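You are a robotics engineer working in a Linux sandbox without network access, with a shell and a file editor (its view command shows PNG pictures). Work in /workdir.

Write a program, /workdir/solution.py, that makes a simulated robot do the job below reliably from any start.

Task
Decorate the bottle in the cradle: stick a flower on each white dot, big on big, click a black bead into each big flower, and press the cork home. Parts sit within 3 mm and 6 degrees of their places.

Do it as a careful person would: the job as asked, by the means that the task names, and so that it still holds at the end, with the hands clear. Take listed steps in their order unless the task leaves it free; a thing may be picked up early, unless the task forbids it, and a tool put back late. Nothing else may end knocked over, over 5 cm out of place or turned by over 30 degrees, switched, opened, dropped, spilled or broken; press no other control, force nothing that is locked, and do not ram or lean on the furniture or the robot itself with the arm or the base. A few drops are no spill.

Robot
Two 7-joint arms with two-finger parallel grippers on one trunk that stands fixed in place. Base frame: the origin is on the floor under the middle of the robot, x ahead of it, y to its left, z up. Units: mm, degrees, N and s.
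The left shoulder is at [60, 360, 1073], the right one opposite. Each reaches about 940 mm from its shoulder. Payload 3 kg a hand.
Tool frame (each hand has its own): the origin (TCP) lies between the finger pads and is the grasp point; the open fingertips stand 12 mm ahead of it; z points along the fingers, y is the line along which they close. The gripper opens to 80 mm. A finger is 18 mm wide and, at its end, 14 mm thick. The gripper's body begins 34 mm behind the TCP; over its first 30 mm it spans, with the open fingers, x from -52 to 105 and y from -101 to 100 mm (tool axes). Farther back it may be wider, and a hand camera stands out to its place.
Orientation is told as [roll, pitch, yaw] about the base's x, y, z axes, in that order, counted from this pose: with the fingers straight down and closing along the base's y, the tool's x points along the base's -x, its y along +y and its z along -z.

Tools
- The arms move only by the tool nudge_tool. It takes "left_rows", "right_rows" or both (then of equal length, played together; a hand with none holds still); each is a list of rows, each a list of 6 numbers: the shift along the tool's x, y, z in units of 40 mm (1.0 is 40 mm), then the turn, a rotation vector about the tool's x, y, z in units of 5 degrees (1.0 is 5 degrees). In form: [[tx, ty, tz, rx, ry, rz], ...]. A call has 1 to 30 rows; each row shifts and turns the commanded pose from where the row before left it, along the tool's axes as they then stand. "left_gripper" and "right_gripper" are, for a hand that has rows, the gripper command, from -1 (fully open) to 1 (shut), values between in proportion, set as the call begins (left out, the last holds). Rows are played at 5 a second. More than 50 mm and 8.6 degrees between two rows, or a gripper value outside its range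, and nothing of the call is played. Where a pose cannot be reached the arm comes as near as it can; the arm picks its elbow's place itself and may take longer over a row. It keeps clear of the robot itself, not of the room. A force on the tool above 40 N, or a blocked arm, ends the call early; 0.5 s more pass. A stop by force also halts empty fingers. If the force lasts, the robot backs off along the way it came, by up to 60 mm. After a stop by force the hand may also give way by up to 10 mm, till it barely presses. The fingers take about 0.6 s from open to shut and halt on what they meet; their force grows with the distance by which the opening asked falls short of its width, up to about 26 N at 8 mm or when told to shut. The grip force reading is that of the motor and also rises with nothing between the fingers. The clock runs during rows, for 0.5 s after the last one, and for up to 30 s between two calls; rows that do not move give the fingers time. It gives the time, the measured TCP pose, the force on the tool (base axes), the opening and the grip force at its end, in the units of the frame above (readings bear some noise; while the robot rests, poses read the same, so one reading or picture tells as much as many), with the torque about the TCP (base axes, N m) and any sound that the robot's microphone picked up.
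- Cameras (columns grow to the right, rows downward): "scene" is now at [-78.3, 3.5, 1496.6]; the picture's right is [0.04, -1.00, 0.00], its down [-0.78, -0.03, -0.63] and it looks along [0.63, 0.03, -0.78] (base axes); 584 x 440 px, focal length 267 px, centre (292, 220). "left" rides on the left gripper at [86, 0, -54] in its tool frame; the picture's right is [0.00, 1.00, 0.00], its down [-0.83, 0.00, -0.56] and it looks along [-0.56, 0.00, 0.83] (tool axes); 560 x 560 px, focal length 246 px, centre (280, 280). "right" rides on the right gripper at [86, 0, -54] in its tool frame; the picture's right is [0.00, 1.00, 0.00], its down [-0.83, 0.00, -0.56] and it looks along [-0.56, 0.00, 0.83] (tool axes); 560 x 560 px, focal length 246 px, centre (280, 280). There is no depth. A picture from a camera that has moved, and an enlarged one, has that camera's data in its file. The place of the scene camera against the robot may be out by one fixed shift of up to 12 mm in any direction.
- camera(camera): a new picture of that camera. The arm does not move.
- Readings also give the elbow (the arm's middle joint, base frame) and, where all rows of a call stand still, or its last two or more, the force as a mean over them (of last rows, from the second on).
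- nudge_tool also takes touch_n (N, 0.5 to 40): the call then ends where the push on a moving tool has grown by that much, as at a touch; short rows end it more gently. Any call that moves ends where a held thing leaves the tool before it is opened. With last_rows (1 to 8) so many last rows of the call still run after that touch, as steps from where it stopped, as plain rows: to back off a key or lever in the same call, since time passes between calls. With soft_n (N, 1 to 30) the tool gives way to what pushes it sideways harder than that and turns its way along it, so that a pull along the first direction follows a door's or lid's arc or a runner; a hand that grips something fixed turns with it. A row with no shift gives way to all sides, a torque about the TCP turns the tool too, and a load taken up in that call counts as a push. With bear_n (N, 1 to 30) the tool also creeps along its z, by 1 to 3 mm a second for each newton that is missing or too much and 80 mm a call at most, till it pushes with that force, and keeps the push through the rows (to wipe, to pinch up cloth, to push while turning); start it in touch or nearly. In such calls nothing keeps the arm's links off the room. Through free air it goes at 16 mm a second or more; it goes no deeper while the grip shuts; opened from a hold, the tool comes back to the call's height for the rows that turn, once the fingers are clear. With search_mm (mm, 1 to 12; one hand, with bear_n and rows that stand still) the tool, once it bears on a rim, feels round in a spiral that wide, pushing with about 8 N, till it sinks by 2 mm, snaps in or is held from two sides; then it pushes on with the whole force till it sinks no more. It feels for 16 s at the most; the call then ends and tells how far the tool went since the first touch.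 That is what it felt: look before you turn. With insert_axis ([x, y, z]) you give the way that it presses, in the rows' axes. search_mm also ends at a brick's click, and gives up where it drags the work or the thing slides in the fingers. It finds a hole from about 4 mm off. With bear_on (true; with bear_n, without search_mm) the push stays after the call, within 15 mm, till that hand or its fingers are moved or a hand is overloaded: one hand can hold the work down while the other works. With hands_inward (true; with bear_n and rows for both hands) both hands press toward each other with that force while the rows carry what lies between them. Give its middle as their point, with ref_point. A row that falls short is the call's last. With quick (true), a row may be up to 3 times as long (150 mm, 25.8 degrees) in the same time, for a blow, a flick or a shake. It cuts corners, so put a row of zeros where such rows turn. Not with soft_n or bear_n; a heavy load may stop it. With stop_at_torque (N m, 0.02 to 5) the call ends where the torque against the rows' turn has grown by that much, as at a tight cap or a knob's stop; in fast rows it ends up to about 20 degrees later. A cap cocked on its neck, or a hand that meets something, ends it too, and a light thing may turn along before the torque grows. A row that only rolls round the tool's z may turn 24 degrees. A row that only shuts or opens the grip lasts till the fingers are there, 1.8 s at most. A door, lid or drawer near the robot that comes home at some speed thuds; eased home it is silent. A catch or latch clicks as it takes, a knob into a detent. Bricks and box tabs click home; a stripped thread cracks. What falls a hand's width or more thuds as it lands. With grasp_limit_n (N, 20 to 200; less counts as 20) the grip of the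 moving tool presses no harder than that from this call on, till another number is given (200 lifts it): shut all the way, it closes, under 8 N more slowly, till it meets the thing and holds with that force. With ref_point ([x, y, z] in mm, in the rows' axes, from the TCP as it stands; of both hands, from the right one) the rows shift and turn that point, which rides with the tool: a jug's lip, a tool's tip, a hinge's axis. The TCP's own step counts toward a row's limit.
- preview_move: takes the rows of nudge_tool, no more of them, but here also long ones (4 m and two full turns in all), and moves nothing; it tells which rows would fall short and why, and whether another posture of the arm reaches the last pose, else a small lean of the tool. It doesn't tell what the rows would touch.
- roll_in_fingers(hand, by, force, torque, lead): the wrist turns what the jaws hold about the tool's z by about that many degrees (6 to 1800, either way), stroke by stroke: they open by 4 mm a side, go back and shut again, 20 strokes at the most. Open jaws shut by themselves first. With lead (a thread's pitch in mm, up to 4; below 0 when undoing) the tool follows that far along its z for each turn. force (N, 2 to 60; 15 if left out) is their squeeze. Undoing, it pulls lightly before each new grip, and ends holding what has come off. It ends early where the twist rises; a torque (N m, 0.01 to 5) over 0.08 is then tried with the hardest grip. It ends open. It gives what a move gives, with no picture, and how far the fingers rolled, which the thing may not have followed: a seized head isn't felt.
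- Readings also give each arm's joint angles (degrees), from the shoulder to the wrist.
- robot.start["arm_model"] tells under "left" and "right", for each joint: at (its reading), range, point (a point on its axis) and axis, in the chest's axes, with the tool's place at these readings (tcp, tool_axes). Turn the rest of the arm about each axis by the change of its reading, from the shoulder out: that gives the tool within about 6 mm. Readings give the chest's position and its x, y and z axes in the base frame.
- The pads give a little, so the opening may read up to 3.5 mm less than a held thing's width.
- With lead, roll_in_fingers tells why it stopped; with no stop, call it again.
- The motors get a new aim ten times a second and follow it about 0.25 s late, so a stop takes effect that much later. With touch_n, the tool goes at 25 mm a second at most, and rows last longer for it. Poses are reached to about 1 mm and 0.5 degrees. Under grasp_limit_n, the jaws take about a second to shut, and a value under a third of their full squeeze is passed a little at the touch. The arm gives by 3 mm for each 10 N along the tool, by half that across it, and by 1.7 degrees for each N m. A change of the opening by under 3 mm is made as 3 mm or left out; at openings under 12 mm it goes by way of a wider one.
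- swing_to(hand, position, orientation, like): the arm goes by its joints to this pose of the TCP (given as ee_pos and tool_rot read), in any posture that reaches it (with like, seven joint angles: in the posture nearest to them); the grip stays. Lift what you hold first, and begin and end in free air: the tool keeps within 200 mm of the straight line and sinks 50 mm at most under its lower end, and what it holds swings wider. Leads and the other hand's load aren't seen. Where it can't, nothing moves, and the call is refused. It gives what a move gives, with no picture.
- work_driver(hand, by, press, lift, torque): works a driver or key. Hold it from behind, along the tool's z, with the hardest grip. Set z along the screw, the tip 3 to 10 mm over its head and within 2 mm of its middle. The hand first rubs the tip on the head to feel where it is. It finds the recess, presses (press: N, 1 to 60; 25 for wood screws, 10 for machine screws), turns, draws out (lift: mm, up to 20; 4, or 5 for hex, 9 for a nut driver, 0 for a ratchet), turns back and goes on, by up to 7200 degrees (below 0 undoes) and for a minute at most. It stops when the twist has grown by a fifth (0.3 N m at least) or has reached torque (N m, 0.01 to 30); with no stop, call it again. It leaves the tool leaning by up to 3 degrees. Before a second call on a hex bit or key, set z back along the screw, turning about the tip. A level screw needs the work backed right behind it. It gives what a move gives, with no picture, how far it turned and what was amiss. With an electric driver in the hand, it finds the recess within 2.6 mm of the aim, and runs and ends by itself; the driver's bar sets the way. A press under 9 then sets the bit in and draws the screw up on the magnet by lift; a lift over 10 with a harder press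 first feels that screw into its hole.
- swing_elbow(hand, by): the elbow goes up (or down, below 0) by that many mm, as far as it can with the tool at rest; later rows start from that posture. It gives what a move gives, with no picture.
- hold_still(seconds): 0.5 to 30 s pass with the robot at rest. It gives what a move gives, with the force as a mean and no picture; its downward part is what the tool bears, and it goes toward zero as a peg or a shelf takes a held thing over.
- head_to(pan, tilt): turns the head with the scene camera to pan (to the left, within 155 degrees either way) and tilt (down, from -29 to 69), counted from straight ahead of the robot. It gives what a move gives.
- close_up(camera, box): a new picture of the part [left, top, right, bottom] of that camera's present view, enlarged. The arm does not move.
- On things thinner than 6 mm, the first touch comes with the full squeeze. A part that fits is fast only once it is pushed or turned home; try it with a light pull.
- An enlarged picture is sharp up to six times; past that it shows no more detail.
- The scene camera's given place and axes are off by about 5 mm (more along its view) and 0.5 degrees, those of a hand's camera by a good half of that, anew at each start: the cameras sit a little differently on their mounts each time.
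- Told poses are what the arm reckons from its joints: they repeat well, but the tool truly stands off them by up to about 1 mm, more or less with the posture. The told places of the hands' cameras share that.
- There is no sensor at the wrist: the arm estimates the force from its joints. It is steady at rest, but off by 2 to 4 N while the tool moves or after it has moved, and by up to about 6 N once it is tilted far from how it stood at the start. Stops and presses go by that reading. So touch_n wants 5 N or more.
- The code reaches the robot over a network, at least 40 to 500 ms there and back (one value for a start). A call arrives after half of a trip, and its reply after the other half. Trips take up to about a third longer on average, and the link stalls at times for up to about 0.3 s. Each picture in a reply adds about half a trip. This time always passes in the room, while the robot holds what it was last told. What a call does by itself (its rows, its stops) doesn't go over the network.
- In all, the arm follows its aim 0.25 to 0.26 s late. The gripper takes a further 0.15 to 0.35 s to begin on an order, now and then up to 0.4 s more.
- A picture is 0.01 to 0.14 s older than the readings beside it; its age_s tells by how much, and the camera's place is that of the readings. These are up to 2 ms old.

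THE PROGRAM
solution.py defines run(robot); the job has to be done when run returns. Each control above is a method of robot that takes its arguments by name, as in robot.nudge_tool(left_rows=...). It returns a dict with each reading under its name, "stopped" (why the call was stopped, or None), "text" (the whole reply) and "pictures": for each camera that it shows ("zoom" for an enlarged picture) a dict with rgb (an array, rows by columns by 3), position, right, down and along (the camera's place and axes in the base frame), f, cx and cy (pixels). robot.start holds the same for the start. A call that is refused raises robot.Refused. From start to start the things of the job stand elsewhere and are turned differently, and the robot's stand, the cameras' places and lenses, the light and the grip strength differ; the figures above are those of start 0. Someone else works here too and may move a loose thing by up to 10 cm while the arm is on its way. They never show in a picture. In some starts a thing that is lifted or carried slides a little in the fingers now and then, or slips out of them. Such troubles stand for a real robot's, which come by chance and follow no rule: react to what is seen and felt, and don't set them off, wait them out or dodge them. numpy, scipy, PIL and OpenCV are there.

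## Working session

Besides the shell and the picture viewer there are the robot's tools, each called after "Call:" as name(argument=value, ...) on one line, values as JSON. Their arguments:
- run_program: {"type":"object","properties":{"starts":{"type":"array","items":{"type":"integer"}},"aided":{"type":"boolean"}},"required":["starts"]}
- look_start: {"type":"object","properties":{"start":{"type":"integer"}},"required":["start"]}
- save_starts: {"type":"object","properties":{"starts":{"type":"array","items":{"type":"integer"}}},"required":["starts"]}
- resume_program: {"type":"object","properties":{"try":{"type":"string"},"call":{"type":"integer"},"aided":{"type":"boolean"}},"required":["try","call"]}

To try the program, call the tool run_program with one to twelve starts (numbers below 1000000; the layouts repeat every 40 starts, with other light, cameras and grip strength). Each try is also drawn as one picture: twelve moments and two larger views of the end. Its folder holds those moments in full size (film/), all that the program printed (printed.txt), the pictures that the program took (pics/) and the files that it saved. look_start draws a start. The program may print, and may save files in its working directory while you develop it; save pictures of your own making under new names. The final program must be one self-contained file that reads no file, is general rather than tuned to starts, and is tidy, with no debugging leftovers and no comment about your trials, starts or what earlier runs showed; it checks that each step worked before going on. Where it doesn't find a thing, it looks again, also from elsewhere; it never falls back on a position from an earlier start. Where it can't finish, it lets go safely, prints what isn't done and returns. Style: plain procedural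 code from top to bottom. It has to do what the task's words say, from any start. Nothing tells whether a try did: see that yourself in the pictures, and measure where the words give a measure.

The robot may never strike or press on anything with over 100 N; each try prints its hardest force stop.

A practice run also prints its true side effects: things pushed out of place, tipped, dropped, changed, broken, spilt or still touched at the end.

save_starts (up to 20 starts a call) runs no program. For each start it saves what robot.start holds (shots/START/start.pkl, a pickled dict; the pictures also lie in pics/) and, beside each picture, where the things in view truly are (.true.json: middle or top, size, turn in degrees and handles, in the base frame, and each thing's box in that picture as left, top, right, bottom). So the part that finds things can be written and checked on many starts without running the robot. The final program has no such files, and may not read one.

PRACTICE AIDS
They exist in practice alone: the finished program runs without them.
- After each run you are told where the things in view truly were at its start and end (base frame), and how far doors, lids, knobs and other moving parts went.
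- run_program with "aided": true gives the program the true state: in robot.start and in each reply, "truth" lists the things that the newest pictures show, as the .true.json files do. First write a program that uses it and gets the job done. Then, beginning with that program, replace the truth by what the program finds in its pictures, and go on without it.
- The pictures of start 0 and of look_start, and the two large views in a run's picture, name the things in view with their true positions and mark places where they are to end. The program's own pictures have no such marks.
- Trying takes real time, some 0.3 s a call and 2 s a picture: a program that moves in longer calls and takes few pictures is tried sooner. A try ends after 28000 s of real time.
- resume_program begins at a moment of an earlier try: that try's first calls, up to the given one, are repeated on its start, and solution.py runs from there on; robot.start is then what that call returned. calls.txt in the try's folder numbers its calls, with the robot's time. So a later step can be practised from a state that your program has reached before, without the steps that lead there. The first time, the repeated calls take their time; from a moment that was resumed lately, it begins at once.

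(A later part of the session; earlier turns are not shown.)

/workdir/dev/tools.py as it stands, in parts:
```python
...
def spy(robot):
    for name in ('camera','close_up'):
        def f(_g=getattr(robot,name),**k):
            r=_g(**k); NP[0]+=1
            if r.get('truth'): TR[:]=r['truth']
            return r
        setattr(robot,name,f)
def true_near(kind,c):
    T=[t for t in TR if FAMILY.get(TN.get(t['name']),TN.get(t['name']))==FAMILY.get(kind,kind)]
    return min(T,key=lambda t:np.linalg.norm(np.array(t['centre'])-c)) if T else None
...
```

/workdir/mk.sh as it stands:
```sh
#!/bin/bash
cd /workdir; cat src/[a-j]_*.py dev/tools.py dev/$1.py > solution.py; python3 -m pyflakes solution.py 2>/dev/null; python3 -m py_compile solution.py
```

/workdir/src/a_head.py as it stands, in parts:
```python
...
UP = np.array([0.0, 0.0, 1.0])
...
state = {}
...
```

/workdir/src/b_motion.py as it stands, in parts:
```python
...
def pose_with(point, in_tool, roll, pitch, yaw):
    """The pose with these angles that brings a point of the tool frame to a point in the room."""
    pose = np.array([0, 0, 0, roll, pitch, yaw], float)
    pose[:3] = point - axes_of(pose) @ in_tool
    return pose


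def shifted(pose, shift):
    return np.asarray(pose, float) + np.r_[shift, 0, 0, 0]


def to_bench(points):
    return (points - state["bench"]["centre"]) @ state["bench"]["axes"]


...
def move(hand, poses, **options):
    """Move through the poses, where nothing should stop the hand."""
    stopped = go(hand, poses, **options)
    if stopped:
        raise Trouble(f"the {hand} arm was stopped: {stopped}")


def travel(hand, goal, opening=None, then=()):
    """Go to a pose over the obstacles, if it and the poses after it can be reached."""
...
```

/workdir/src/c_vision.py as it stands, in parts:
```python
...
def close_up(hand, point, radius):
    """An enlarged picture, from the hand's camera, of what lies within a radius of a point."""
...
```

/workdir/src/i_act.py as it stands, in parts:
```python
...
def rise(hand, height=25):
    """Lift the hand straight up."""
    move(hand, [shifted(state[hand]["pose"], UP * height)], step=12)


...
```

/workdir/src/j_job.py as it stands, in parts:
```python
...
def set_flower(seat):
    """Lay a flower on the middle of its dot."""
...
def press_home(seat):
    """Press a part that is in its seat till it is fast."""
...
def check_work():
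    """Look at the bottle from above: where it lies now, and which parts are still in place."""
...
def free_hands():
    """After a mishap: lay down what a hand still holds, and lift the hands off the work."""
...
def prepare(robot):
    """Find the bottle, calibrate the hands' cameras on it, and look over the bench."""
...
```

Call:
run_program(starts=[0,3,4,24], aided=true)

```text
start 0: the program ran to its end; ended at 282 s after 188 calls; force stops 0; side effects: fb small0 is still touched; picture: runs/023_start0/film.png
truly, at the start (base frame, mm): big resin flower middle [434.0, 65.0, 773.0], turned -110.0 degrees; big resin flower middle [834.0, -210.0, 764.0], turned -100.0 degrees; big resin flower middle [586.0, -82.0, 773.0], turned 13.0 degrees; small resin flower middle [520.0, 219.0, 773.0], turned -60.0 degrees; small resin flower middle [628.0, -184.0, 773.0], turned 162.0 degrees; small resin flower middle [747.0, -103.0, 775.0], turned 62.0 degrees; centre bead middle [475.0, 232.0, 775.0], turned -119.0 degrees; centre bead middle [486.0, -60.0, 775.0], turned 107.0 degrees; bottle cork middle [408.0, 234.0, 785.0], turned -134.0 degrees; fan vanes middle [715.0, 474.0, 959.0], turned to 0.0 degrees (shut 0.0, open 180.0); stem-painted bottle middle [560.0, 76.0, 791.0], turned 45.0 degrees; test card middle [537.0, 340.0, 760.0], turned -40.0 degrees; flower project board middle [559.0, 36.0, 776.0], turned -45.0 degrees; banding wheel plate middle [785.0, 304.0, 809.0], turned to -0.0 degrees (shut 0.0, open 180.0); money plant middle [860.0, 74.0, 842.0], turned -45.0 degrees; banding wheel middle [785.0, 304.0, 777.0], turned -45.0 degrees
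truly, at the end (base frame, mm): big resin flower middle [434.0, 65.0, 773.0], turned -110.0 degrees; big resin flower middle [834.0, -210.0, 764.0], turned -100.0 degrees; big resin flower middle [586.0, -83.0, 773.0], turned 13.0 degrees; small resin flower middle [622.0, 26.0, 841.0], turned -84.0 degrees; small resin flower middle [628.0, -184.0, 773.0], turned 162.0 degrees; small resin flower middle [747.0, -103.0, 775.0], turned 62.0 degrees; centre bead middle [475.0, 232.0, 775.0], turned -119.0 degrees; centre bead middle [486.0, -60.0, 775.0], turned 107.0 degrees; bottle cork middle [409.0, 234.0, 785.0], turned -135.0 degrees; stem-painted bottle middle [561.0, 76.0, 791.0], turned 45.0 degrees; flower project board middle [559.0, 35.0, 776.0], turned -45.0 degrees; money plant middle [860.0, 74.0, 842.0], turned -45.0 degrees; plant jar middle [841.0, 74.0, 804.0], turned -45.0 degrees; magenta paint pot middle [911.0, 104.0, 781.0], turned 85.0 degrees; red paint pot middle [929.0, 84.0, 781.0], turned 90.0 degrees; banding wheel plate middle [785.0, 304.0, 809.0], turned to -0.0 degrees (shut 0.0, open 180.0)
truly, parts that move: fan vanes turns from 0 (shut) to 180 (open) degrees: 0 at the start, 0 to 0 on the way, 0 at the end; banding wheel plate turns from 0 (shut) to 180 (open) degrees: -0 at the start, -0 to -0 on the way, -0 at the end; ink pad lid turns from 0 (shut) to 150 (open) degrees: -0 at the start, -0 to -0 on the way, -0 at the end; fan speed dial turns from 0 (shut) to 120 (open) degrees: 0 at the start, 0 to 0 on the way, 0 at the end
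dang 1.8
TEST 2 0 6 [ 0.1 -0.1  0.3  0.1  0.1  0. ]
     push 0.0 [622.7  25.7 825.7] [-0.1 -1.   0.6] False
     push 0.1 [622.9  25.7 825.6] [-1.1  0.   4.2] False
   TRUE small [0.1 0.9 5.4] tilt 1 yaw -85.0
PULL 2 0 6 0.0/3.2 0.0/0.6 1.0/0.0 2.0/-0.2 3.1/-0.8 3.8/-0.3
   TRUE small [-0.6  0.2 29.4] tilt 1 yaw -85.0
   TRUE bottle [0.8 0.4 0.4] tilt 90 yaw 45.0
  held p35 small [ 88 -12  48] tilt 1 m 0.80 err [-0.4 -0.5 -0. ] tt 1 c [-0.4  0.   8.2] d [0.  0.2 0. ] dang 0.5
TEST 2 0 14 [ 0.3 -0.3  0.5  0.1  0.4 -0.1]
     push 0.0 [622.7  25.6 825.9] [ 0.3  0.  -0.8] False
     push 0.1 [622.8  25.5 825.8] [-1.2  1.   5. ] False
     push 0.2 [623.   25.5 825.7] [-4.2  2.7 11.2] False
     push 0.2 [623.   25.5 825.7] [-2.3  2.5 12.8] False
   TRUE small [0.8 0.2 4.4] tilt 0 yaw -84.0
PULL 2 0 14 0.0/10.8 0.0/8.6 0.0/6.8 0.1/4.7 0.1/2.7 0.2/1.9 0.2/-1.0 1.1/-1.6 2.0/-1.4 3.1/-2.0 4.1/-2.3
   TRUE small [-0.6  0.2 28.4] tilt 1 yaw -84.0
   TRUE bottle [0.8 0.4 0.4] tilt 90 yaw 45.0
.........................................................................................................................................................................................................................................................................................................................................................................................................................................................................................................................................................................................................................................................................................................................................................................................................................................................................................................................................................................................................................................................................................................................................................................................................................................................................................................................................................................................................................................................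...................................................................................................

start 3: the program ran to its end; ended at 233 s after 191 calls; force stops 0; side effects: fb small1 is still touched; picture: runs/023_start3/film.png
truly, at the start (base frame, mm): big resin flower middle [627.0, -200.0, 773.0], turned 169.0 degrees; big resin flower middle [763.0, -122.0, 773.0], turned 127.0 degrees; big resin flower middle [800.0, -155.0, 775.0], turned -22.0 degrees; small resin flower middle [590.0, -178.0, 764.0], turned 106.0 degrees; small resin flower middle [604.0, -138.0, 773.0], turned -61.0 degrees; small resin flower middle [718.0, -252.0, 773.0], turned 176.0 degrees; centre bead middle [600.0, 116.0, 775.0], turned -83.0 degrees; centre bead middle [472.0, 85.0, 775.0], turned -130.0 degrees; centre bead middle [460.0, 141.0, 775.0], turned 122.0 degrees; bottle cork middle [515.0, 128.0, 785.0], turned -134.0 degrees; flower project board middle [665.0, -70.0, 776.0], turned -45.0 degrees; test card middle [643.0, 234.0, 760.0], turned -40.0 degrees; stem-painted bottle middle [666.0, -30.0, 791.0], turned 45.0 degrees; fan vanes middle [821.0, 368.0, 959.0], turned to 0.0 degrees (shut 0.0, open 180.0)
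truly, at the end (base frame, mm): big resin flower middle [628.0, -200.0, 773.0], turned 169.0 degrees; big resin flower middle [763.0, -122.0, 773.0], turned 127.0 degrees; big resin flower middle [800.0, -154.0, 775.0], turned -22.0 degrees; small resin flower middle [590.0, -178.0, 764.0], turned 106.0 degrees; small resin flower middle [727.0, -81.0, 842.0], turned -19.0 degrees; small resin flower middle [718.0, -252.0, 773.0], turned 176.0 degrees; centre bead middle [603.0, 114.0, 775.0], turned -28.0 degrees; centre bead middle [471.0, 82.0, 775.0], turned -101.0 degrees; centre bead middle [456.0, 141.0, 775.0], turned -172.0 degrees; bottle cork middle [515.0, 128.0, 785.0], turned -134.0 degrees; stem-painted bottle middle [667.0, -30.0, 791.0], turned 46.0 degrees; flower project board middle [665.0, -70.0, 776.0], turned -45.0 degrees; money plant middle [967.0, -32.0, 842.0], turned -45.0 degrees; plant jar middle [947.0, -32.0, 804.0], turned -45.0 degrees; magenta paint pot middle [1017.0, -2.0, 781.0], turned 85.0 degrees; red paint pot middle [1035.0, -22.0, 781.0], turned 90.0 degrees
truly, parts that move: fan vanes turns from 0 (shut) to 180 (open) degrees: 0 at the start, 0 to 0 on the way, 0 at the end; ink pad lid turns from 0 (shut) to 150 (open) degrees: -0 at the start, -0 to -0 on the way, -0 at the end; banding wheel plate turns from 0 (shut) to 180 (open) degrees: -0 at the start, -0 to -0 on the way, -0 at the end
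6 [-0.2 -0.1  0.2  0.1 -0.2 -0.2]
     push 0.0 [727.5 -80.  826.1] [-0.2 -1.6  1.2] False
     push 0.1 [727.8 -79.9 826. ] [-1.6 -2.   4.9] False
   TRUE small [-0.1 -1.3  5.5] tilt 1 yaw -18.0
PULL 2 0 6 0.0/4.1 0.1/1.6 1.1/1.2 2.1/0.8 3.2/-0.1 4.1/0.3
   TRUE small [-0.8 -2.  30.5] tilt 1 yaw -19.0
   TRUE bottle [ 1.5 -0.3  0.5] tilt 90 yaw 46.0
  held p36 small [79 29 48] tilt 1 m 0.80 err [ 1.1  0.8 -0.5] tt 1 c [-0.9 -0.3  8.7] d [-0.2 -0.  -0.2] dang 0.8
TEST 2 0 14 [ 0.1 -0.2  0.1  0.1 -0.3 -0.2]
     push 0.0 [727.8 -80.1 826.1] [-0.4  0.7 -0.4] False
     push 0.0 [728.2 -79.9 826.1] [-2.  -0.3  4.9] False
     push 0.0 [728.3 -79.7 826.1] [-2.4 -1.4  9.6] False
     push 0.0 [728.5 -79.7 826.1] [-3.6 -0.6 13.2] False
   TRUE small [-0.1  0.1  5.5] tilt 1 yaw -19.0
PULL 2 0 14 0.0/11.3 0.0/9.4 0.0/7.7 0.0/5.9 0.1/4.2 0.1/2.7 0.1/2.0 0.2/-0.1 1.0/-1.2 2.0/-1.2 3.1/-1.3 4.1/-1.1
   TRUE small [-0.1 -1.3 29.5] tilt 1 yaw -19.0
   TRUE bottle [ 1.5 -0.3  0.5] tilt 90 yaw 46.0
.........................................................................................................................................................................................................................................................................................................................................................................................................................................................................................................................................................................................................................................................................................................................................................................................................................................................................................................................................................................................................................................................................................................................................................................................................................................................................................................................................................................................................................................................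...................................................................................................

start 4: the program ran to its end; ended at 261 s after 212 calls; force stops 0; side effects: fb small1 is still touched; picture: runs/023_start4/film.png
truly, at the start (base frame, mm): big resin flower middle [718.0, -107.0, 774.0], turned -85.0 degrees; big resin flower middle [900.0, -261.0, 764.0], turned -56.0 degrees; big resin flower middle [702.0, -224.0, 774.0], turned 49.0 degrees; small resin flower middle [583.0, -81.0, 773.0], turned -54.0 degrees; small resin flower middle [805.0, -63.0, 773.0], turned -108.0 degrees; small resin flower middle [617.0, -225.0, 764.0], turned 79.0 degrees; centre bead middle [509.0, 214.0, 775.0], turned 24.0 degrees; centre bead middle [652.0, -256.0, 766.0], turned 79.0 degrees; bottle cork middle [479.0, 163.0, 785.0], turned -135.0 degrees; stem-painted bottle middle [631.0, 5.0, 791.0], turned 45.0 degrees; test card middle [608.0, 269.0, 760.0], turned -40.0 degrees; flower project board middle [629.0, -35.0, 776.0], turned -45.0 degrees; fan vanes middle [786.0, 403.0, 959.0], turned to 0.0 degrees (shut 0.0, open 180.0); banding wheel plate middle [856.0, 233.0, 809.0], turned to -0.0 degrees (shut 0.0, open 180.0); money plant middle [931.0, 3.0, 842.0], turned -45.0 degrees; banding wheel middle [856.0, 233.0, 777.0], turned -45.0 degrees
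truly, at the end (base frame, mm): big resin flower middle [718.0, -106.0, 774.0], turned -85.0 degrees; big resin flower middle [900.0, -261.0, 764.0], turned -56.0 degrees; big resin flower middle [702.0, -224.0, 774.0], turned 49.0 degrees; small resin flower middle [583.0, -80.0, 773.0], turned -54.0 degrees; small resin flower middle [659.0, -59.0, 841.0], turned -118.0 degrees; small resin flower middle [617.0, -225.0, 764.0], turned 79.0 degrees; centre bead middle [513.0, 213.0, 775.0], turned -12.0 degrees; centre bead middle [652.0, -256.0, 766.0], turned 79.0 degrees; bottle cork middle [480.0, 163.0, 785.0], turned -135.0 degrees; stem-painted bottle middle [632.0, 6.0, 791.0], turned 45.0 degrees; flower project board middle [630.0, -35.0, 776.0], turned -45.0 degrees; money plant middle [931.0, 3.0, 842.0], turned -45.0 degrees; plant jar middle [911.0, 3.0, 804.0], turned -45.0 degrees; magenta paint pot middle [981.0, 32.0, 781.0], turned 85.0 degrees; test card middle [608.0, 269.0, 760.0], turned -40.0 degrees; rubber stamp middle [467.0, 608.0, 856.0], turned -35.0 degrees
truly, parts that move: fan vanes turns from 0 (shut) to 180 (open) degrees: 0 at the start, 0 to 0 on the way, 0 at the end; banding wheel plate turns from 0 (shut) to 180 (open) degrees: -0 at the start, -0 to -0 on the way, -0 at the end; ink pad lid turns from 0 (shut) to 150 (open) degrees: -0 at the start, -0 to -0 on the way, -0 at the end
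lse
   TRUE small [-0.8  1.1  4.5] tilt 0 yaw -118.0
PULL 0 0 20 0.0/18.1 0.0/14.4 0.0/13.2 0.0/11.4 0.0/9.6 0.0/7.8 0.0/5.9 0.0/4.3 -0.1/4.0 -0.1/1.8 1.1/0.0 2.1/0.1 3.0/0.1 3.9/-0.3
   TRUE small [-0.8 -0.3 28.5] tilt 0 yaw -118.0
   TRUE bottle [1.1 1.3 0.5] tilt 90 yaw 45.0
  held p35 small [75 -6 48] tilt 1 m 0.88 err [ 0.9 -0.4 -0.2] tt 1 c [ 3.3 -0.   8.8] d [ 0.1 -0.   0.1] dang 0.5
TEST 1 0 20 [ 0.3  0.4  0.1  0.1 -0.3 -0. ]
     push 0.0 [661.5 -58.7 826.6] [ 1.5  0.5 -0.1] False
     push 0.1 [661.5 -58.6 826.5] [ 0.1 -0.5  5.9] False
     push 0.1 [661.9 -58.4 826.5] [-1.  -1.5 11.4] False
     push 0.1 [662.  -58.2 826.5] [-0.6 -2.2 16.9] False
     push 0.1 [662.  -58.2 826.5] [-0.8 -0.9 18.7] False
   TRUE small [-0.3  1.   4.5] tilt 1 yaw -118.0
PULL 1 0 20 0.0/16.6 0.0/14.7 0.0/12.7 0.0/10.7 0.0/8.8 0.0/6.8 0.0/4.9 0.0/3.4 0.0/2.4 0.1/0.1 1.0/-0.6 1.9/-0.3 3.1/-0.7 4.0/-0.6
   TRUE small [-1.   0.3 28.5] tilt 0 yaw -118.0
   TRUE bottle [1.1 1.3 0.5] tilt 90 yaw 45.0
.........................................................................................................................................................................................................................................................................................................................................................................................................................................................................................................................................................................................................................................................................................................................................................................................................................................................................................................................................................................................................................................................................................................................................................................................................................................................................................................................................................................................................................................................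...................................................................................................

start 24: the program ran to its end; ended at 317 s after 244 calls; force stops 0; side effects: fb small1 is still touched; picture: runs/023_start24/film.png
truly, at the start (base frame, mm): big resin flower middle [633.0, -155.0, 764.0], turned -21.0 degrees; big resin flower middle [583.0, 41.0, 774.0], turned -173.0 degrees; big resin flower middle [759.0, -91.0, 773.0], turned 60.0 degrees; small resin flower middle [587.0, 136.0, 773.0], turned -96.0 degrees; small resin flower middle [695.0, 75.0, 773.0], turned -150.0 degrees; small resin flower middle [712.0, -203.0, 764.0], turned 95.0 degrees; centre bead middle [562.0, 222.0, 775.0], turned -149.0 degrees; centre bead middle [710.0, 387.0, 775.0], turned -125.0 degrees; centre bead middle [543.0, 230.0, 768.0], turned 129.0 degrees; bottle cork middle [704.0, 426.0, 785.0], turned -180.0 degrees; stem-painted bottle middle [700.0, 207.0, 791.0], turned 0.0 degrees; flower project board middle [670.0, 180.0, 776.0], turned -90.0 degrees; test card middle [870.0, 410.0, 760.0], turned -85.0 degrees
truly, at the end (base frame, mm): big resin flower middle [633.0, -155.0, 764.0], turned -21.0 degrees; big resin flower middle [583.0, 41.0, 774.0], turned -173.0 degrees; big resin flower middle [759.0, -91.0, 773.0], turned 60.0 degrees; small resin flower middle [587.0, 136.0, 773.0], turned -96.0 degrees; small resin flower middle [729.0, 159.0, 842.0], turned 107.0 degrees; small resin flower middle [712.0, -203.0, 764.0], turned 95.0 degrees; centre bead middle [562.0, 218.0, 775.0], turned -99.0 degrees; centre bead middle [711.0, 384.0, 775.0], turned -74.0 degrees; centre bead middle [543.0, 230.0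, 768.0], turned 129.0 degrees; bottle cork middle [705.0, 426.0, 785.0], turned -180.0 degrees; stem-painted bottle middle [701.0, 207.0, 791.0], turned 0.0 degrees; flower project board middle [670.0, 180.0, 776.0], turned -90.0 degrees; money plant middle [911.0, -6.0, 842.0], turned -90.0 degrees; plant jar middle [897.0, 7.0, 804.0], turned -90.0 degrees; banding wheel plate middle [1020.0, 210.0, 809.0], turned to -0.0 degrees (shut 0.0, open 180.0); test card middle [870.0, 410.0, 760.0], turned -85.0 degrees
truly, parts that move: banding wheel plate turns from 0 (shut) to 180 (open) degrees: -0 at the start, -0 to -0 on the way, -0 at the end; fan vanes turns from 0 (shut) to 180 (open) degrees: 0 at the start, 0 to 0 on the way, 0 at the end
1/15.8 0.1/14.4 0.1/12.1 0.1/10.6 0.1/8.7 0.1/6.8 0.2/5.1 0.2/3.5 0.2/2.7 0.3/0.5 1.4/-0.3 1.3/-0.3 3.2/-0.6 3.2/-0.9 5.4/-1.4
   TRUE small [ 0.3  2.1 29.2] tilt 3 yaw 107.0
   TRUE bottle [0.8 1.8 0.2] tilt 90 yaw 0.0
  held p35 small [48  8 48] tilt 6 m 0.80 err [-1.2 -0.2 -0.1] tt 6 c [-0.3  0.2  8.5] d [-0.1  0.1 -0.1] dang 0.5
TEST 0 6 20 [ 0.4 -0.8  0.3  0.1 -0.1 -0. ]
     push 0.0 [729.9 158.7 826. ] [0.  0.2 0.6] False
     push 0.0 [730.  158.9 826. ] [0.4 0.1 5.7] False
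     push 0.0 [730.7 158.8 826. ] [-0.3 -0.1 10.6] False
     push 0.1 [731.1 158.7 825.9] [-0.4  0.7 16. ] False
     push 0.2 [731.8 158.4 825.8] [ 0.   0.5 17.4] False
     push 0.2 [731.9 158.4 825.8] [ 0.8  1.  19.1] False
   TRUE small [1.4 4.1 4.2] tilt 6 yaw 107.0
PULL 0 6 20 0.0/17.3 0.0/15.4 0.0/13.6 0.0/12.2 0.0/10.3 0.1/8.5 0.1/7.3 0.2/7.5 0.2/3.9 0.2/4.4 0.4/3.1 0.4/1.6 1.4/0.4 2.4/0.3 3.2/0.4 4.3/-0.1
   TRUE small [ 0.3  1.1 29.2] tilt 7 yaw 107.0
   TRUE bottle [0.8 0.8 0.2] tilt 90 yaw 0.0
............................................................................................................................................................................................................................................................................................................................................................................................................................................................................................................................................................................................................................................................................................................................................................................................................................................................................................................................................................................................................................................................................................................................................................................................................................................................................................................................................................................................................................................................................................................................................................
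```

```bash
cd /workdir; for s in 0 3 4 24; do echo == $s; grep "TEST\|PULL\|TRUE\|SOUND\|LOST\|STOP\|Trouble" runs/023_start$s/printed.txt | cut -c1-220; done
```

```text
== 0
TEST 0 0 6 [ 0.1  0.1  0.3 -0.  -0.2 -0.2]
   TRUE small [-0.2  0.   5.4] tilt 1 yaw -60.0
PULL 0 0 6 0.0/2.7 0.1/0.5 1.4/-0.6 2.2/-0.4 3.1/-1.7 4.2/-0.5
   TRUE small [-0.2  0.  29.4] tilt 1 yaw -60.0
   TRUE bottle [ 0.  -0.3  0.4] tilt 90 yaw 45.0
TEST 0 0 14 [ 0.1 -0.3  0.3  0.1  0.1  0. ]
   TRUE small [0.5 0.7 5.4] tilt 1 yaw -60.0
PULL 0 0 14 0.0/10.4 0.0/8.1 0.1/6.0 0.1/4.7 0.1/2.7 0.2/0.4 1.3/-0.9 2.3/-1.3 3.3/-1.5 4.3/-1.8
   TRUE small [-0.2  0.  29.4] tilt 1 yaw -60.0
   TRUE bottle [0.8 0.4 0.4] tilt 90 yaw 45.0
TEST 1 0 6 [-0.7  0.1  0.4 -0.3  0.2  0. ]
   TRUE small [-0.5  0.7  5.4] tilt 0 yaw -60.0
PULL 1 0 6 0.0/2.9 0.1/0.7 1.1/-0.2 2.3/-0.6 3.2/-1.0 4.0/-0.6
   TRUE small [-0.5  0.7 28.4] tilt 0 yaw -60.0
   TRUE bottle [0.8 0.4 0.4] tilt 90 yaw 45.0
TEST 1 0 14 [-0.1 -0.1  0.2 -0.2 -0.   0. ]
   TRUE small [-0.5  0.7  4.4] tilt 0 yaw -60.0
PULL 1 0 14 0.0/13.0 0.0/10.9 0.0/8.8 0.0/6.6 0.1/5.4 0.3/3.1 0.3/1.6 1.5/0.3 2.7/-0.2 3.7/0.5
   TRUE small [-2.   0.7 28.4] tilt 0 yaw -60.0
   TRUE bottle [0.8 0.4 0.4] tilt 90 yaw 45.0
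TEST 2 0 6 [ 0.1 -0.1  0.3  0.1  0.1  0. ]
   TRUE small [0.1 0.9 5.4] tilt 1 yaw -85.0
PULL 2 0 6 0.0/3.2 0.0/0.6 1.0/0.0 2.0/-0.2 3.1/-0.8 3.8/-0.3
   TRUE small [-0.6  0.2 29.4] tilt 1 yaw -85.0
   TRUE bottle [0.8 0.4 0.4] tilt 90 yaw 45.0
TEST 2 0 14 [ 0.3 -0.3  0.5  0.1  0.4 -0.1]
   TRUE small [0.8 0.2 4.4] tilt 0 yaw -84.0
PULL 2 0 14 0.0/10.8 0.0/8.6 0.0/6.8 0.1/4.7 0.1/2.7 0.2/1.9 0.2/-1.0 1.1/-1.6 2.0/-1.4 3.1/-2.0 4.1/-2.3
   TRUE small [-0.6  0.2 28.4] tilt 1 yaw -84.0
   TRUE bottle [0.8 0.4 0.4] tilt 90 yaw 45.0
== 3
TEST 0 6 6 [ 0.6  0.8  0.2 -0.5 -0.3 -0.1]
   TRUE small [0.  0.7 5.5] tilt 6 yaw -43.0
PULL 0 6 6 0.0/4.0 0.1/0.1 0.6/-0.5 1.4/-1.2 2.5/-1.7 3.5/-1.8 4.2/-1.1
   TRUE small [ 0.   0.7 29.5] tilt 6 yaw -42.0
   TRUE bottle [ 1.5 -0.3  0.5] tilt 90 yaw 45.0
TEST 0 6 14 [-0.3 -0.2  0.6 -0.1 -0.2  0.1]
   TRUE small [0.7 0.  5.5] tilt 5 yaw -43.0
PULL 0 6 14 0.0/9.1 0.0/7.7 -0.1/6.4 -0.1/4.5 -0.1/3.2 -0.1/2.3 -0.1/3.3 0.8/0.6 2.1/1.5 3.1/-0.1 3.9/-0.2
   TRUE small [-0.  -0.7 29.5] tilt 4 yaw -43.0
   TRUE bottle [ 0.8 -1.   0.5] tilt 90 yaw 46.0
TEST 1 6 6 [ 0.2 -0.6  0.3 -0.1  0.  -0.2]
   TRUE small [ 0.9 -1.3  4.5] tilt 7 yaw -19.0
PULL 1 6 6 0.0/1.6 1.1/1.1 1.9/0.2 3.0/-0.2 4.0/0.3
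   TRUE small [-0.5 -1.3 28.5] tilt 7 yaw -19.0
   TRUE bottle [ 1.5 -0.3  0.5] tilt 90 yaw 46.0
TEST 1 6 14 [0.  0.3 0.4 0.1 0.1 0.1]
   TRUE small [-0.5 -1.3  4.5] tilt 6 yaw -18.0
PULL 1 6 14 -0.1/9.9 -0.1/8.0 -0.1/6.4 -0.1/4.2 -0.1/3.5 -0.1/0.9 1.3/0.5 2.5/0.5 3.3/0.3 4.3/0.3
   TRUE small [-0.5 -1.3 29.5] tilt 6 yaw -18.0
   TRUE bottle [ 1.5 -0.3  0.5] tilt 90 yaw 46.0
TEST 2 0 6 [-0.2 -0.1  0.2  0.1 -0.2 -0.2]
   TRUE small [-0.1 -1.3  5.5] tilt 1 yaw -18.0
PULL 2 0 6 0.0/4.1 0.1/1.6 1.1/1.2 2.1/0.8 3.2/-0.1 4.1/0.3
   TRUE small [-0.8 -2.  30.5] tilt 1 yaw -19.0
   TRUE bottle [ 1.5 -0.3  0.5] tilt 90 yaw 46.0
TEST 2 0 14 [ 0.1 -0.2  0.1  0.1 -0.3 -0.2]
   TRUE small [-0.1  0.1  5.5] tilt 1 yaw -19.0
PULL 2 0 14 0.0/11.3 0.0/9.4 0.0/7.7 0.0/5.9 0.1/4.2 0.1/2.7 0.1/2.0 0.2/-0.1 1.0/-1.2 2.0/-1.2 3.1/-1.3 4.1/-1.1
   TRUE small [-0.1 -1.3 29.5] tilt 1 yaw -19.0
   TRUE bottle [ 1.5 -0.3  0.5] tilt 90 yaw 46.0
== 4
TEST 2 0 4 [ 0.3  0.7  0.6 -0.2  0.2  0. ]
   TRUE small [-0.6  0.5  5.5] tilt 0 yaw -112.0
PULL 2 0 4 0.9/1.1 1.8/1.8 2.9/2.0 3.9/2.0
   TRUE small [-0.6  0.5 29.5] tilt 0 yaw -112.0
   TRUE bottle [ 1.1 -0.2  0.5] tilt 90 yaw 45.0
TEST 2 0 8 [ 0.2  0.2  0.3 -0.1 -0.1  0.4]
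   TRUE small [-0.6  0.5  4.5] tilt 0 yaw -113.0
PULL 2 0 8 0.0/5.7 0.0/3.9 0.1/2.6 0.1/0.1 1.9/0.5 2.8/0.3 3.8/0.0
   TRUE small [-0.6  0.5 28.5] tilt 0 yaw -113.0
   TRUE bottle [ 1.1 -0.2  0.5] tilt 90 yaw 45.0
TEST 2 0 14 [ 0.6 -0.2  0.1 -0.1 -0.2 -0.1]
   TRUE small [0.9 0.5 4.5] tilt 0 yaw -115.0
PULL 2 0 14 0.0/10.6 0.0/9.1 0.0/7.6 0.0/4.1 0.1/2.5 0.0/2.5 0.8/-0.9 1.7/-0.9 2.8/-0.5 3.8/-1.1
   TRUE small [ 0.9  0.5 28.5] tilt 0 yaw -116.0
   TRUE bottle [1.1 1.3 0.5] tilt 90 yaw 45.0
TEST 2 0 20 [-0.4 -0.2  0.1  0.1 -0.3 -0.2]
   TRUE small [-0.6  0.5  4.5] tilt 0 yaw -117.0
PULL 2 0 20 0.0/17.4 0.0/15.6 0.0/13.7 0.0/11.9 0.0/10.1 0.0/8.3 0.0/6.4 0.1/4.5 0.1/2.7 -0.1/2.0 -0.2/1.1 -0.1/-1.5 1.1/-2.9 1.8/-2.6 2.9/-3.2 3.7/-3.2
   TRUE small [-0.6 -0.9 29.5] tilt 0 yaw -118.0
   TRUE bottle [1.1 1.3 0.5] tilt 90 yaw 45.0
TEST 0 0 20 [ 0.3  0.2  0.1 -0.1 -0.1 -0.2]
   TRUE small [-0.8  1.1  4.5] tilt 0 yaw -118.0
PULL 0 0 20 0.0/18.1 0.0/14.4 0.0/13.2 0.0/11.4 0.0/9.6 0.0/7.8 0.0/5.9 0.0/4.3 -0.1/4.0 -0.1/1.8 1.1/0.0 2.1/0.1 3.0/0.1 3.9/-0.3
   TRUE small [-0.8 -0.3 28.5] tilt 0 yaw -118.0
   TRUE bottle [1.1 1.3 0.5] tilt 90 yaw 45.0
TEST 1 0 20 [ 0.3  0.4  0.1  0.1 -0.3 -0. ]
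   TRUE small [-0.3  1.   4.5] tilt 1 yaw -118.0
PULL 1 0 20 0.0/16.6 0.0/14.7 0.0/12.7 0.0/10.7 0.0/8.8 0.0/6.8 0.0/4.9 0.0/3.4 0.0/2.4 0.1/0.1 1.0/-0.6 1.9/-0.3 3.1/-0.7 4.0/-0.6
   TRUE small [-1.   0.3 28.5] tilt 0 yaw -118.0
   TRUE bottle [1.1 1.3 0.5] tilt 90 yaw 45.0
== 24
TEST 1 0 20 [ 1.1 -1.   0.2 -0.2 -0.  -0.1]
   TRUE small [-0.   0.9  4.2] tilt 0 yaw -174.0
PULL 1 0 20 0.0/17.0 0.0/14.9 0.0/13.0 0.0/10.8 0.0/8.8 0.0/6.8 0.0/4.8 0.1/3.3 0.1/2.8 0.1/2.3 0.5/0.0 1.6/-0.4 2.6/-0.6 3.5/-0.5 4.5/-0.4
   TRUE small [-0.  -0.1 29.2] tilt 0 yaw -173.0
   TRUE bottle [ 0.8 -0.2  0.2] tilt 90 yaw 0.0
TEST 1 3 20 [ 0.3 -0.2  0.3 -0.   0.1 -0.1]
   TRUE small [-0.   0.9  5.2] tilt 5 yaw 104.0
PULL 1 3 20 0.0/18.1 0.0/15.8 0.1/13.7 0.1/11.7 0.1/9.7 0.1/7.6 0.1/5.5 0.1/3.7 0.1/2.8 0.3/0.4 1.3/-0.3 2.1/-0.2 3.3/-0.7 3.9/-0.5
   TRUE small [-0.  -0.1 29.2] tilt 4 yaw 105.0
   TRUE bottle [ 0.8 -0.2  0.2] tilt 90 yaw 0.0
TEST 1 6 20 [ 0.2 -0.2  0.4 -0.2 -0.1 -0.2]
   TRUE small [1.  0.9 5.2] tilt 6 yaw 106.0
PULL 1 6 20 0.0/15.7 0.0/13.5 0.0/11.3 0.0/9.0 0.1/6.8 0.0/4.9 0.0/3.7 0.0/2.0 0.0/-0.4 0.9/-1.1 2.1/-1.6 3.0/-1.6 4.1/-1.5
   TRUE small [-0.  -0.1 29.2] tilt 6 yaw 107.0
   TRUE bottle [0.8 0.8 0.2] tilt 90 yaw 0.0
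TEST 0 0 20 [ 0.1 -0.6  0.4  0.2 -0.3  0. ]
   TRUE small [1.3 2.1 4.2] tilt 0 yaw 106.0
PULL 0 0 20 0.1/16.7 0.1/14.9 0.1/12.9 0.1/10.9 0.1/9.1 0.1/7.3 0.1/7.2 0.2/5.6 0.2/4.1 0.2/2.6 0.2/-0.6 0.2/-0.9 1.6/-1.2 2.8/-1.6 3.7/-1.8
   TRUE small [ 0.3  0.1 28.2] tilt 1 yaw 106.0
   TRUE bottle [0.8 0.8 0.2] tilt 90 yaw 0.0
TEST 0 3 20 [0.6 0.1 0.1 0.1 0.1 0.1]
   TRUE small [0.4 3.1 4.2] tilt 3 yaw 107.0
PULL 0 3 20 0.1/17.7 0.1/15.8 0.1/14.4 0.1/12.1 0.1/10.6 0.1/8.7 0.1/6.8 0.2/5.1 0.2/3.5 0.2/2.7 0.3/0.5 1.4/-0.3 1.3/-0.3 3.2/-0.6 3.2/-0.9 5.4/-1.4
   TRUE small [ 0.3  2.1 29.2] tilt 3 yaw 107.0
   TRUE bottle [0.8 1.8 0.2] tilt 90 yaw 0.0
TEST 0 6 20 [ 0.4 -0.8  0.3  0.1 -0.1 -0. ]
   TRUE small [1.4 4.1 4.2] tilt 6 yaw 107.0
PULL 0 6 20 0.0/17.3 0.0/15.4 0.0/13.6 0.0/12.2 0.0/10.3 0.1/8.5 0.1/7.3 0.2/7.5 0.2/3.9 0.2/4.4 0.4/3.1 0.4/1.6 1.4/0.4 2.4/0.3 3.2/0.4 4.3/-0.1
   TRUE small [ 0.3  1.1 29.2] tilt 7 yaw 107.0
   TRUE bottle [0.8 0.8 0.2] tilt 90 yaw 0.0
```

```bash
cd /workdir; cat > dev/ex12.py <<'E'
def rel(hand,seat,tag):
    close_up(hand,seat['centre'],60)
    f=true_near('small',seat['centre']); b=true_near('bottle',seat['centre'])
    A=state['bench']['axes']
    print('REL',tag,'flower',((np.array(f['centre'])-seat['centre'])@A).round(1),f['tilt'],f['yaw'],'bottle',to_bench(np.array(b['centre'])).round(1),b['tilt'],b['yaw'])
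    return np.array(f['centre'])
def shove(hand,seat,d,far):
    arm=state[hand]
    c=rel(hand,seat,'before shove'); c[2]=seat['centre'][2]
    yaw=np.degrees(np.arctan2(d[1],d[0]))
    yaw+=180*round((arm['pose'][5]-yaw)/180)
    pose=pose_with(c-d*21+UP*2.5,np.array([0,0,12.]),0,0,yaw)
    print('   got',travel(hand,shifted(pose,UP*25),0,[pose]))
    move(hand,[pose],step=6); f0=arm['force']
    move(hand,[shifted(pose,d*(3.5+far))],step=1.5)
    print('   SHOVE force',((arm['force']-f0)@state['bench']['axes']).round(1),'short %.1f'%((shifted(pose,d*(3.5+far))-arm['pose'])[:3]@d))
    move(hand,[pose],step=4); rise(hand,25)
    c=rel(hand,seat,'after shove')
    seat['part']['centre'][:2]=c[:2]
def run(robot):
    spy(robot); t0=time.time()
    prepare(robot)
    x=state['bench']['centre'][0]
    variant=int(np.argmin(np.abs(np.array([560,666,630,700])-x)))
    smalls=state['seats'][3:6]
    smalls.sort(key=lambda s:to_bench(s['centre'])[0])   # back edge, front edge, middle
    u=state['bench']['axes'][:,0]
    for k in ([2,1,0] if variant==1 else [2,0,1]):
        seat=smalls[k]; print('DOT',k)
        set_flower(seat); hand=state['busy']
        if variant==1:
            press_home(seat)
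            shove(hand,seat,u,5)
        else:
            shove(hand,seat,u,2.5)
            shove(hand,seat,-u,2.5)
            press_home(seat)
            shove(hand,seat,u,5)
        free_hands(); check_work()
    print('.')
E
./mk.sh ex12
```

```text
(no output)
```

Call:
run_program(starts=[3,4], aided=true)

```text
start 3: the program ran to its end; ended at 261 s after 201 calls; force stops 0; side effects: none; picture: runs/024_start3/film.png
truly, at the start (base frame, mm): big resin flower middle [627.0, -200.0, 773.0], turned 169.0 degrees; big resin flower middle [763.0, -122.0, 773.0], turned 127.0 degrees; big resin flower middle [800.0, -155.0, 775.0], turned -22.0 degrees; small resin flower middle [590.0, -178.0, 764.0], turned 106.0 degrees; small resin flower middle [604.0, -138.0, 773.0], turned -61.0 degrees; small resin flower middle [718.0, -252.0, 773.0], turned 176.0 degrees; centre bead middle [600.0, 116.0, 775.0], turned -83.0 degrees; centre bead middle [472.0, 85.0, 775.0], turned -130.0 degrees; centre bead middle [460.0, 141.0, 775.0], turned 122.0 degrees; bottle cork middle [515.0, 128.0, 785.0], turned -134.0 degrees; flower project board middle [665.0, -70.0, 776.0], turned -45.0 degrees; test card middle [643.0, 234.0, 760.0], turned -40.0 degrees; stem-painted bottle middle [666.0, -30.0, 791.0], turned 45.0 degrees; fan vanes middle [821.0, 368.0, 959.0], turned to 0.0 degrees (shut 0.0, open 180.0)
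truly, at the end (base frame, mm): big resin flower middle [628.0, -200.0, 773.0], turned 169.0 degrees; big resin flower middle [763.0, -122.0, 773.0], turned 127.0 degrees; big resin flower middle [800.0, -154.0, 775.0], turned -22.0 degrees; small resin flower middle [699.0, -98.0, 817.0], turned 108.0 degrees; small resin flower middle [729.0, -80.0, 817.0], turned -60.0 degrees; small resin flower middle [722.0, -47.0, 817.0], turned -170.0 degrees; centre bead middle [603.0, 114.0, 775.0], turned -28.0 degrees; centre bead middle [471.0, 82.0, 775.0], turned -101.0 degrees; centre bead middle [456.0, 141.0, 775.0], turned -172.0 degrees; bottle cork middle [515.0, 128.0, 785.0], turned -134.0 degrees; stem-painted bottle middle [668.0, -29.0, 791.0], turned 45.0 degrees; flower project board middle [665.0, -70.0, 776.0], turned -45.0 degrees; test card middle [643.0, 234.0, 760.0], turned -40.0 degrees; money plant middle [967.0, -32.0, 842.0], turned -45.0 degrees; plant jar middle [947.0, -32.0, 804.0], turned -45.0 degrees; rubber stamp middle [502.0, 573.0, 856.0], turned -35.0 degrees
truly, parts that move: fan vanes turns from 0 (shut) to 180 (open) degrees: 0 at the start, 0 to 0 on the way, 0 at the end; ink pad lid turns from 0 (shut) to 150 (open) degrees: -0 at the start, -0 to -0 on the way, -0 at the end; banding wheel plate turns from 0 (shut) to 180 (open) degrees: -0 at the start, -0 to -0 on the way, -0 at the end
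 26] tilt 0 m 0.87 err [0.7 0.9 0.1] tt 0 miss [-0.5  0.6 -0. ]
   press pose [695.9 -94.8 834.6  -0.   -0.   52. ]
     push 0.0 [696.5 -94.5 834.2] [ 0.4 -0.6  1.2] False
     push 0.3 [696.3 -94.3 833.9] [ 0.6 -0.7  6. ] False
     push 0.4 [697.3 -94.1 833.8] [-1.1  0.8 11.3] False
     push 0.5 [697.8 -94.1 833.7] [-2.5  0.  16.7] False
     push 0.7 [698.  -94.1 833.5] [-1.6  0.  18.2] False
   pressed 0.1 False
REL before shove flower [-0.6 -1.4  4.4] 0 107.0 bottle [2.2 0.6 0.4] 90 45.0
   got True
   SHOVE force [ 1.6 -0.2 -0.3] short 0.3
REL after shove flower [ 4.4 -0.8  4.4] 0 108.0 bottle [2.2 0.6 0.4] 90 45.0
  check p38 [1.1 0.7 0. ] yaw -0.1 misfit 0.41
   TRUE bottle [ 1.1 -0.1  0.4] tilt 90 yaw 45.0
   seat p38 small [ 73 -26  26] tilt 0 m 0.68 err [1.1 0.5 0.1] tt 0 off [4.9 0.7 4.5]
   seat p38 small [81  9 26] tilt 1 m 0.61 err [1.2 0.6 0.1] tt 0 off [0.3 1.6 4.4]
DOT 0
  fit p40 small [ 193 -123  -17] tilt 2 m 0.93 err [0.1 0.1 0.5] tt 0
  plan right [ 718 -252  782    0    0   51] op 23 cost 3.5 c [0.  0.5 8.7]
  hover p41 small [ 193 -123  -17] tilt 0 m 0.93 err [0.2 0.1 0.3] tt 0
   at grip [-0.3 -0.3  0.3 -0.1 -0.3  0. ]
  held p42 small [41 48 49] tilt 1 m 0.86 err [ 0.5  0.9 -0. ] tt 0 c [-0.7 -0.1  8.5] d [-0.4 -0.1 -0.5] dang 1.1
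   dot [0.5 0.1 0. ] 5.8 1.0
  contact p44 small [49 28 26] tilt 0 m 0.77 err [ 0.7  0.9 -0.9] tt 1 off [0.7 0.4 0.4 0.  0.  0.1] miss [ 0.8  0.6 -0. ]
  released p45 small [49 28 26] tilt 0 m 0.82 err [0.5 0.8 0.1] tt 0 miss [ 0.6  0.5 -0. ]
   press pose [720.1 -43.4 834.6  -0.    0.   64.6]
     push 0.0 [720.5 -43.5 834.2] [0.7 1.4 1.1] False
     push 0.1 [720.8 -43.2 834.1] [-0.3  0.9  6.1] False
     push 0.1 [720.9 -43.1 834.1] [-0.5  0.  11.2] False
     push 0.0 [721.5 -42.6 834.2] [-1.9  0.6 16.1] False
     push 0.0 [721.7 -42.6 834.2] [-2.6 -0.1 17.6] False
     push 0.0 [721.7 -42.6 834.2] [-1.  -0.2 19.1] False
   pressed -0.6 False
REL before shove flower [-0.3 -0.4  4.4] 0 -168.0 bottle [1.5 1.3 0.4] 90 45.0
   got True
   SHOVE force [-1.9 -1.9 -1.3] short 0.1
REL after shove flower [ 4.  -0.5  4.4] 0 -170.0 bottle [1.5 1.3 0.4] 90 45.0
  check p48 [1. 1. 0.] yaw -0.0 misfit 0.32
   TRUE bottle [0.4 0.3 0.4] tilt 90 yaw 45.0
   seat p48 small [53 27 26] tilt 0 m 0.70 err [0.4 0.2 0.1] tt 0 off [ 4.2 -0.4  4.5]
   seat p48 small [ 73 -26  26] tilt 0 m 0.64 err [ 1.3 -0.3  0.1] tt 0 off [4.8 0.7 4.5]
   seat p48 small [81  9 26] tilt 0 m 0.61 err [1.4 1.  0.1] tt 0 off [0.2 1.6 4.4]
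.

start 4: the program ran to its end; ended at 380 s after 275 calls; force stops 0; side effects: none; picture: runs/024_start4/film.png
truly, at the start (base frame, mm): big resin flower middle [718.0, -107.0, 774.0], turned -85.0 degrees; big resin flower middle [900.0, -261.0, 764.0], turned -56.0 degrees; big resin flower middle [702.0, -224.0, 774.0], turned 49.0 degrees; small resin flower middle [583.0, -81.0, 773.0], turned -54.0 degrees; small resin flower middle [805.0, -63.0, 773.0], turned -108.0 degrees; small resin flower middle [617.0, -225.0, 764.0], turned 79.0 degrees; centre bead middle [509.0, 214.0, 775.0], turned 24.0 degrees; centre bead middle [652.0, -256.0, 766.0], turned 79.0 degrees; bottle cork middle [479.0, 163.0, 785.0], turned -135.0 degrees; stem-painted bottle middle [631.0, 5.0, 791.0], turned 45.0 degrees; test card middle [608.0, 269.0, 760.0], turned -40.0 degrees; flower project board middle [629.0, -35.0, 776.0], turned -45.0 degrees; fan vanes middle [786.0, 403.0, 959.0], turned to 0.0 degrees (shut 0.0, open 180.0); banding wheel plate middle [856.0, 233.0, 809.0], turned to -0.0 degrees (shut 0.0, open 180.0); money plant middle [931.0, 3.0, 842.0], turned -45.0 degrees; banding wheel middle [856.0, 233.0, 777.0], turned -45.0 degrees
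truly, at the end (base frame, mm): big resin flower middle [718.0, -107.0, 774.0], turned -85.0 degrees; big resin flower middle [900.0, -261.0, 764.0], turned -56.0 degrees; big resin flower middle [702.0, -224.0, 774.0], turned 49.0 degrees; small resin flower middle [687.0, -15.0, 817.0], turned -55.0 degrees; small resin flower middle [704.0, -53.0, 817.0], turned -109.0 degrees; small resin flower middle [664.0, -65.0, 817.0], turned 17.0 degrees; centre bead middle [513.0, 213.0, 775.0], turned -12.0 degrees; centre bead middle [652.0, -256.0, 766.0], turned 79.0 degrees; bottle cork middle [480.0, 163.0, 785.0], turned -133.0 degrees; stem-painted bottle middle [632.0, 5.0, 791.0], turned 45.0 degrees; flower project board middle [629.0, -35.0, 776.0], turned -45.0 degrees; test card middle [608.0, 269.0, 760.0], turned -40.0 degrees; money plant middle [931.0, 3.0, 842.0], turned -45.0 degrees; plant jar middle [911.0, 3.0, 804.0], turned -45.0 degrees; banding wheel plate middle [856.0, 233.0, 809.0], turned to -0.0 degrees (shut 0.0, open 180.0); banding wheel middle [856.0, 233.0, 777.0], turned -45.0 degrees
truly, parts that move: fan vanes turns from 0 (shut) to 180 (open) degrees: 0 at the start, 0 to 0 on the way, 0 at the end; banding wheel plate turns from 0 (shut) to 180 (open) degrees: -0 at the start, -0 to -0 on the way, -0 at the end; ink pad lid turns from 0 (shut) to 150 (open) degrees: -0 at the start, -0 to -0 on the way, -0 at the end; fan speed dial turns from 0 (shut) to 120 (open) degrees: 0 at the start, 0 to 0 on the way, 0 at the end
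5 26] tilt 0 m 0.59 err [ 0.2 -1.   0. ] tt 0 off [ 7.3 -3.   4.5]
   seat p44 small [94 10 26] tilt 1 m 0.61 err [-0.  -0.2  0. ] tt 0 off [13.2  1.6  4.4]
DOT 1
  fit p46 small [ 154 -173  -24] tilt 5 m 0.72 err [ 0.6 -0.5  2.4] tt 180
  stage right [ 617 -226  775    0  -30   62] op 23 cost 12.9 c [ 4.6 -0.5  9.9]
  hover p47 small [ 155 -175  -25] tilt 179 m 0.70 err [-0.4 -2.5  1.3] tt 180
   at grip [ 0.4 -0.7  0.3  0.  -0.1  0.3]
  fit p49 small [-163  -38  -13] tilt 90 m 0.89 err [-0.6  0.4  0.2] tt 90
  plan left [ 491   86  783    0  -10 -237] op 23 cost 7.2 c [-7.3 -0.6  6.9]
  hover p51 small [-163  -39  -14] tilt 90 m 0.90 err [-0.8  0.  -0.4] tt 90
   at grip [-0.1  0.4  0.4 -0.1  0.  -0.2]
  held p52 small [ 62 -67  48] tilt 1 m 0.68 err [-0.1 -0.8  0. ] tt 5 c [-7.4  0.7  6.5] d [-0.6  0.7 -0.8] dang 9.1
   dot [-0.6 -1.   0. ] 6.3 1.0
  contact p54 small [ 69 -25  26] tilt 1 m 0.29 err [ 1.   0.1 -0.9] tt 1 off [ 0.2 -0.5 -0.2  0.3  0.1  0.1] miss [ 0.7  0.2 -0. ]
  released p55 small [ 69 -26  26] tilt 1 m 0.57 err [ 0.6 -0.3  0.1] tt 0 miss [ 0.3 -0.1 -0. ]
REL before shove flower [-0.1 -1.3  4.4] 0 19.0 bottle [1.6 1.  0.4] 90 45.0
   got True
   SHOVE force [-1.2  1.1 -1.3] short 0.1
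REL after shove flower [ 2.8 -1.3  4.4] 0 19.0 bottle [1.6 1.  0.4] 90 45.0
REL before shove flower [ 2.8 -1.3  4.4] 0 19.0 bottle [1.6 1.  0.4] 90 45.0
   got True
   SHOVE force [-0.3 -0.7 -0.7] short 0.6
REL after shove flower [ 1.4 -1.3  4.4] 0 18.0 bottle [1.6 1.  0.4] 90 45.0
   press pose [ 661.   -62.   834.6   -0.     0.  -215.6]
     push 0.0 [661.3 -62.8 834.1] [ 0.  -1.3  1.8] False
     push 0.6 [661.4 -62.8 833.5] [0.  0.1 6.7] False
     push 0.7 [661.4 -62.9 833.4] [ 0.7 -0.4 10.8] False
     push 0.9 [661.6 -63.3 833.2] [ 0.1  0.1 15.9] False
     push 1.1 [661.9 -64.  833. ] [-0.3  0.2 17.7] False
     push 1.2 [661.9 -63.8 832.9] [-0.3 -0.7 19.3] False
   pressed 0.7 False
REL before shove flower [ 0.6 -2.   4.4] 0 18.0 bottle [1.6 1.  0.4] 90 45.0
   got True
   SHOVE force [-0.4  0.  -0.4] short 0.4
REL after shove flower [ 5.6 -1.3  4.4] 0 17.0 bottle [1.6 1.  0.4] 90 45.0
  check p62 [0.7 0.9 0. ] yaw -0.1 misfit 0.27
   TRUE bottle [0.9 0.1 0.4] tilt 90 yaw 45.0
   seat p62 small [55 25 26] tilt 0 m 0.66 err [-0.4 -0.6  0. ] tt 0 off [ 7.1 -3.   4.4]
   seat p62 small [ 74 -27  26] tilt 1 m 0.57 err [-0.2 -0.3  0. ] tt 0 off [ 6.  -1.5  4.4]
   seat p62 small [93 10 26] tilt 1 m 0.63 err [-0.5  0.1  0. ] tt 0 off [13.1  1.6  4.4]
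.
```

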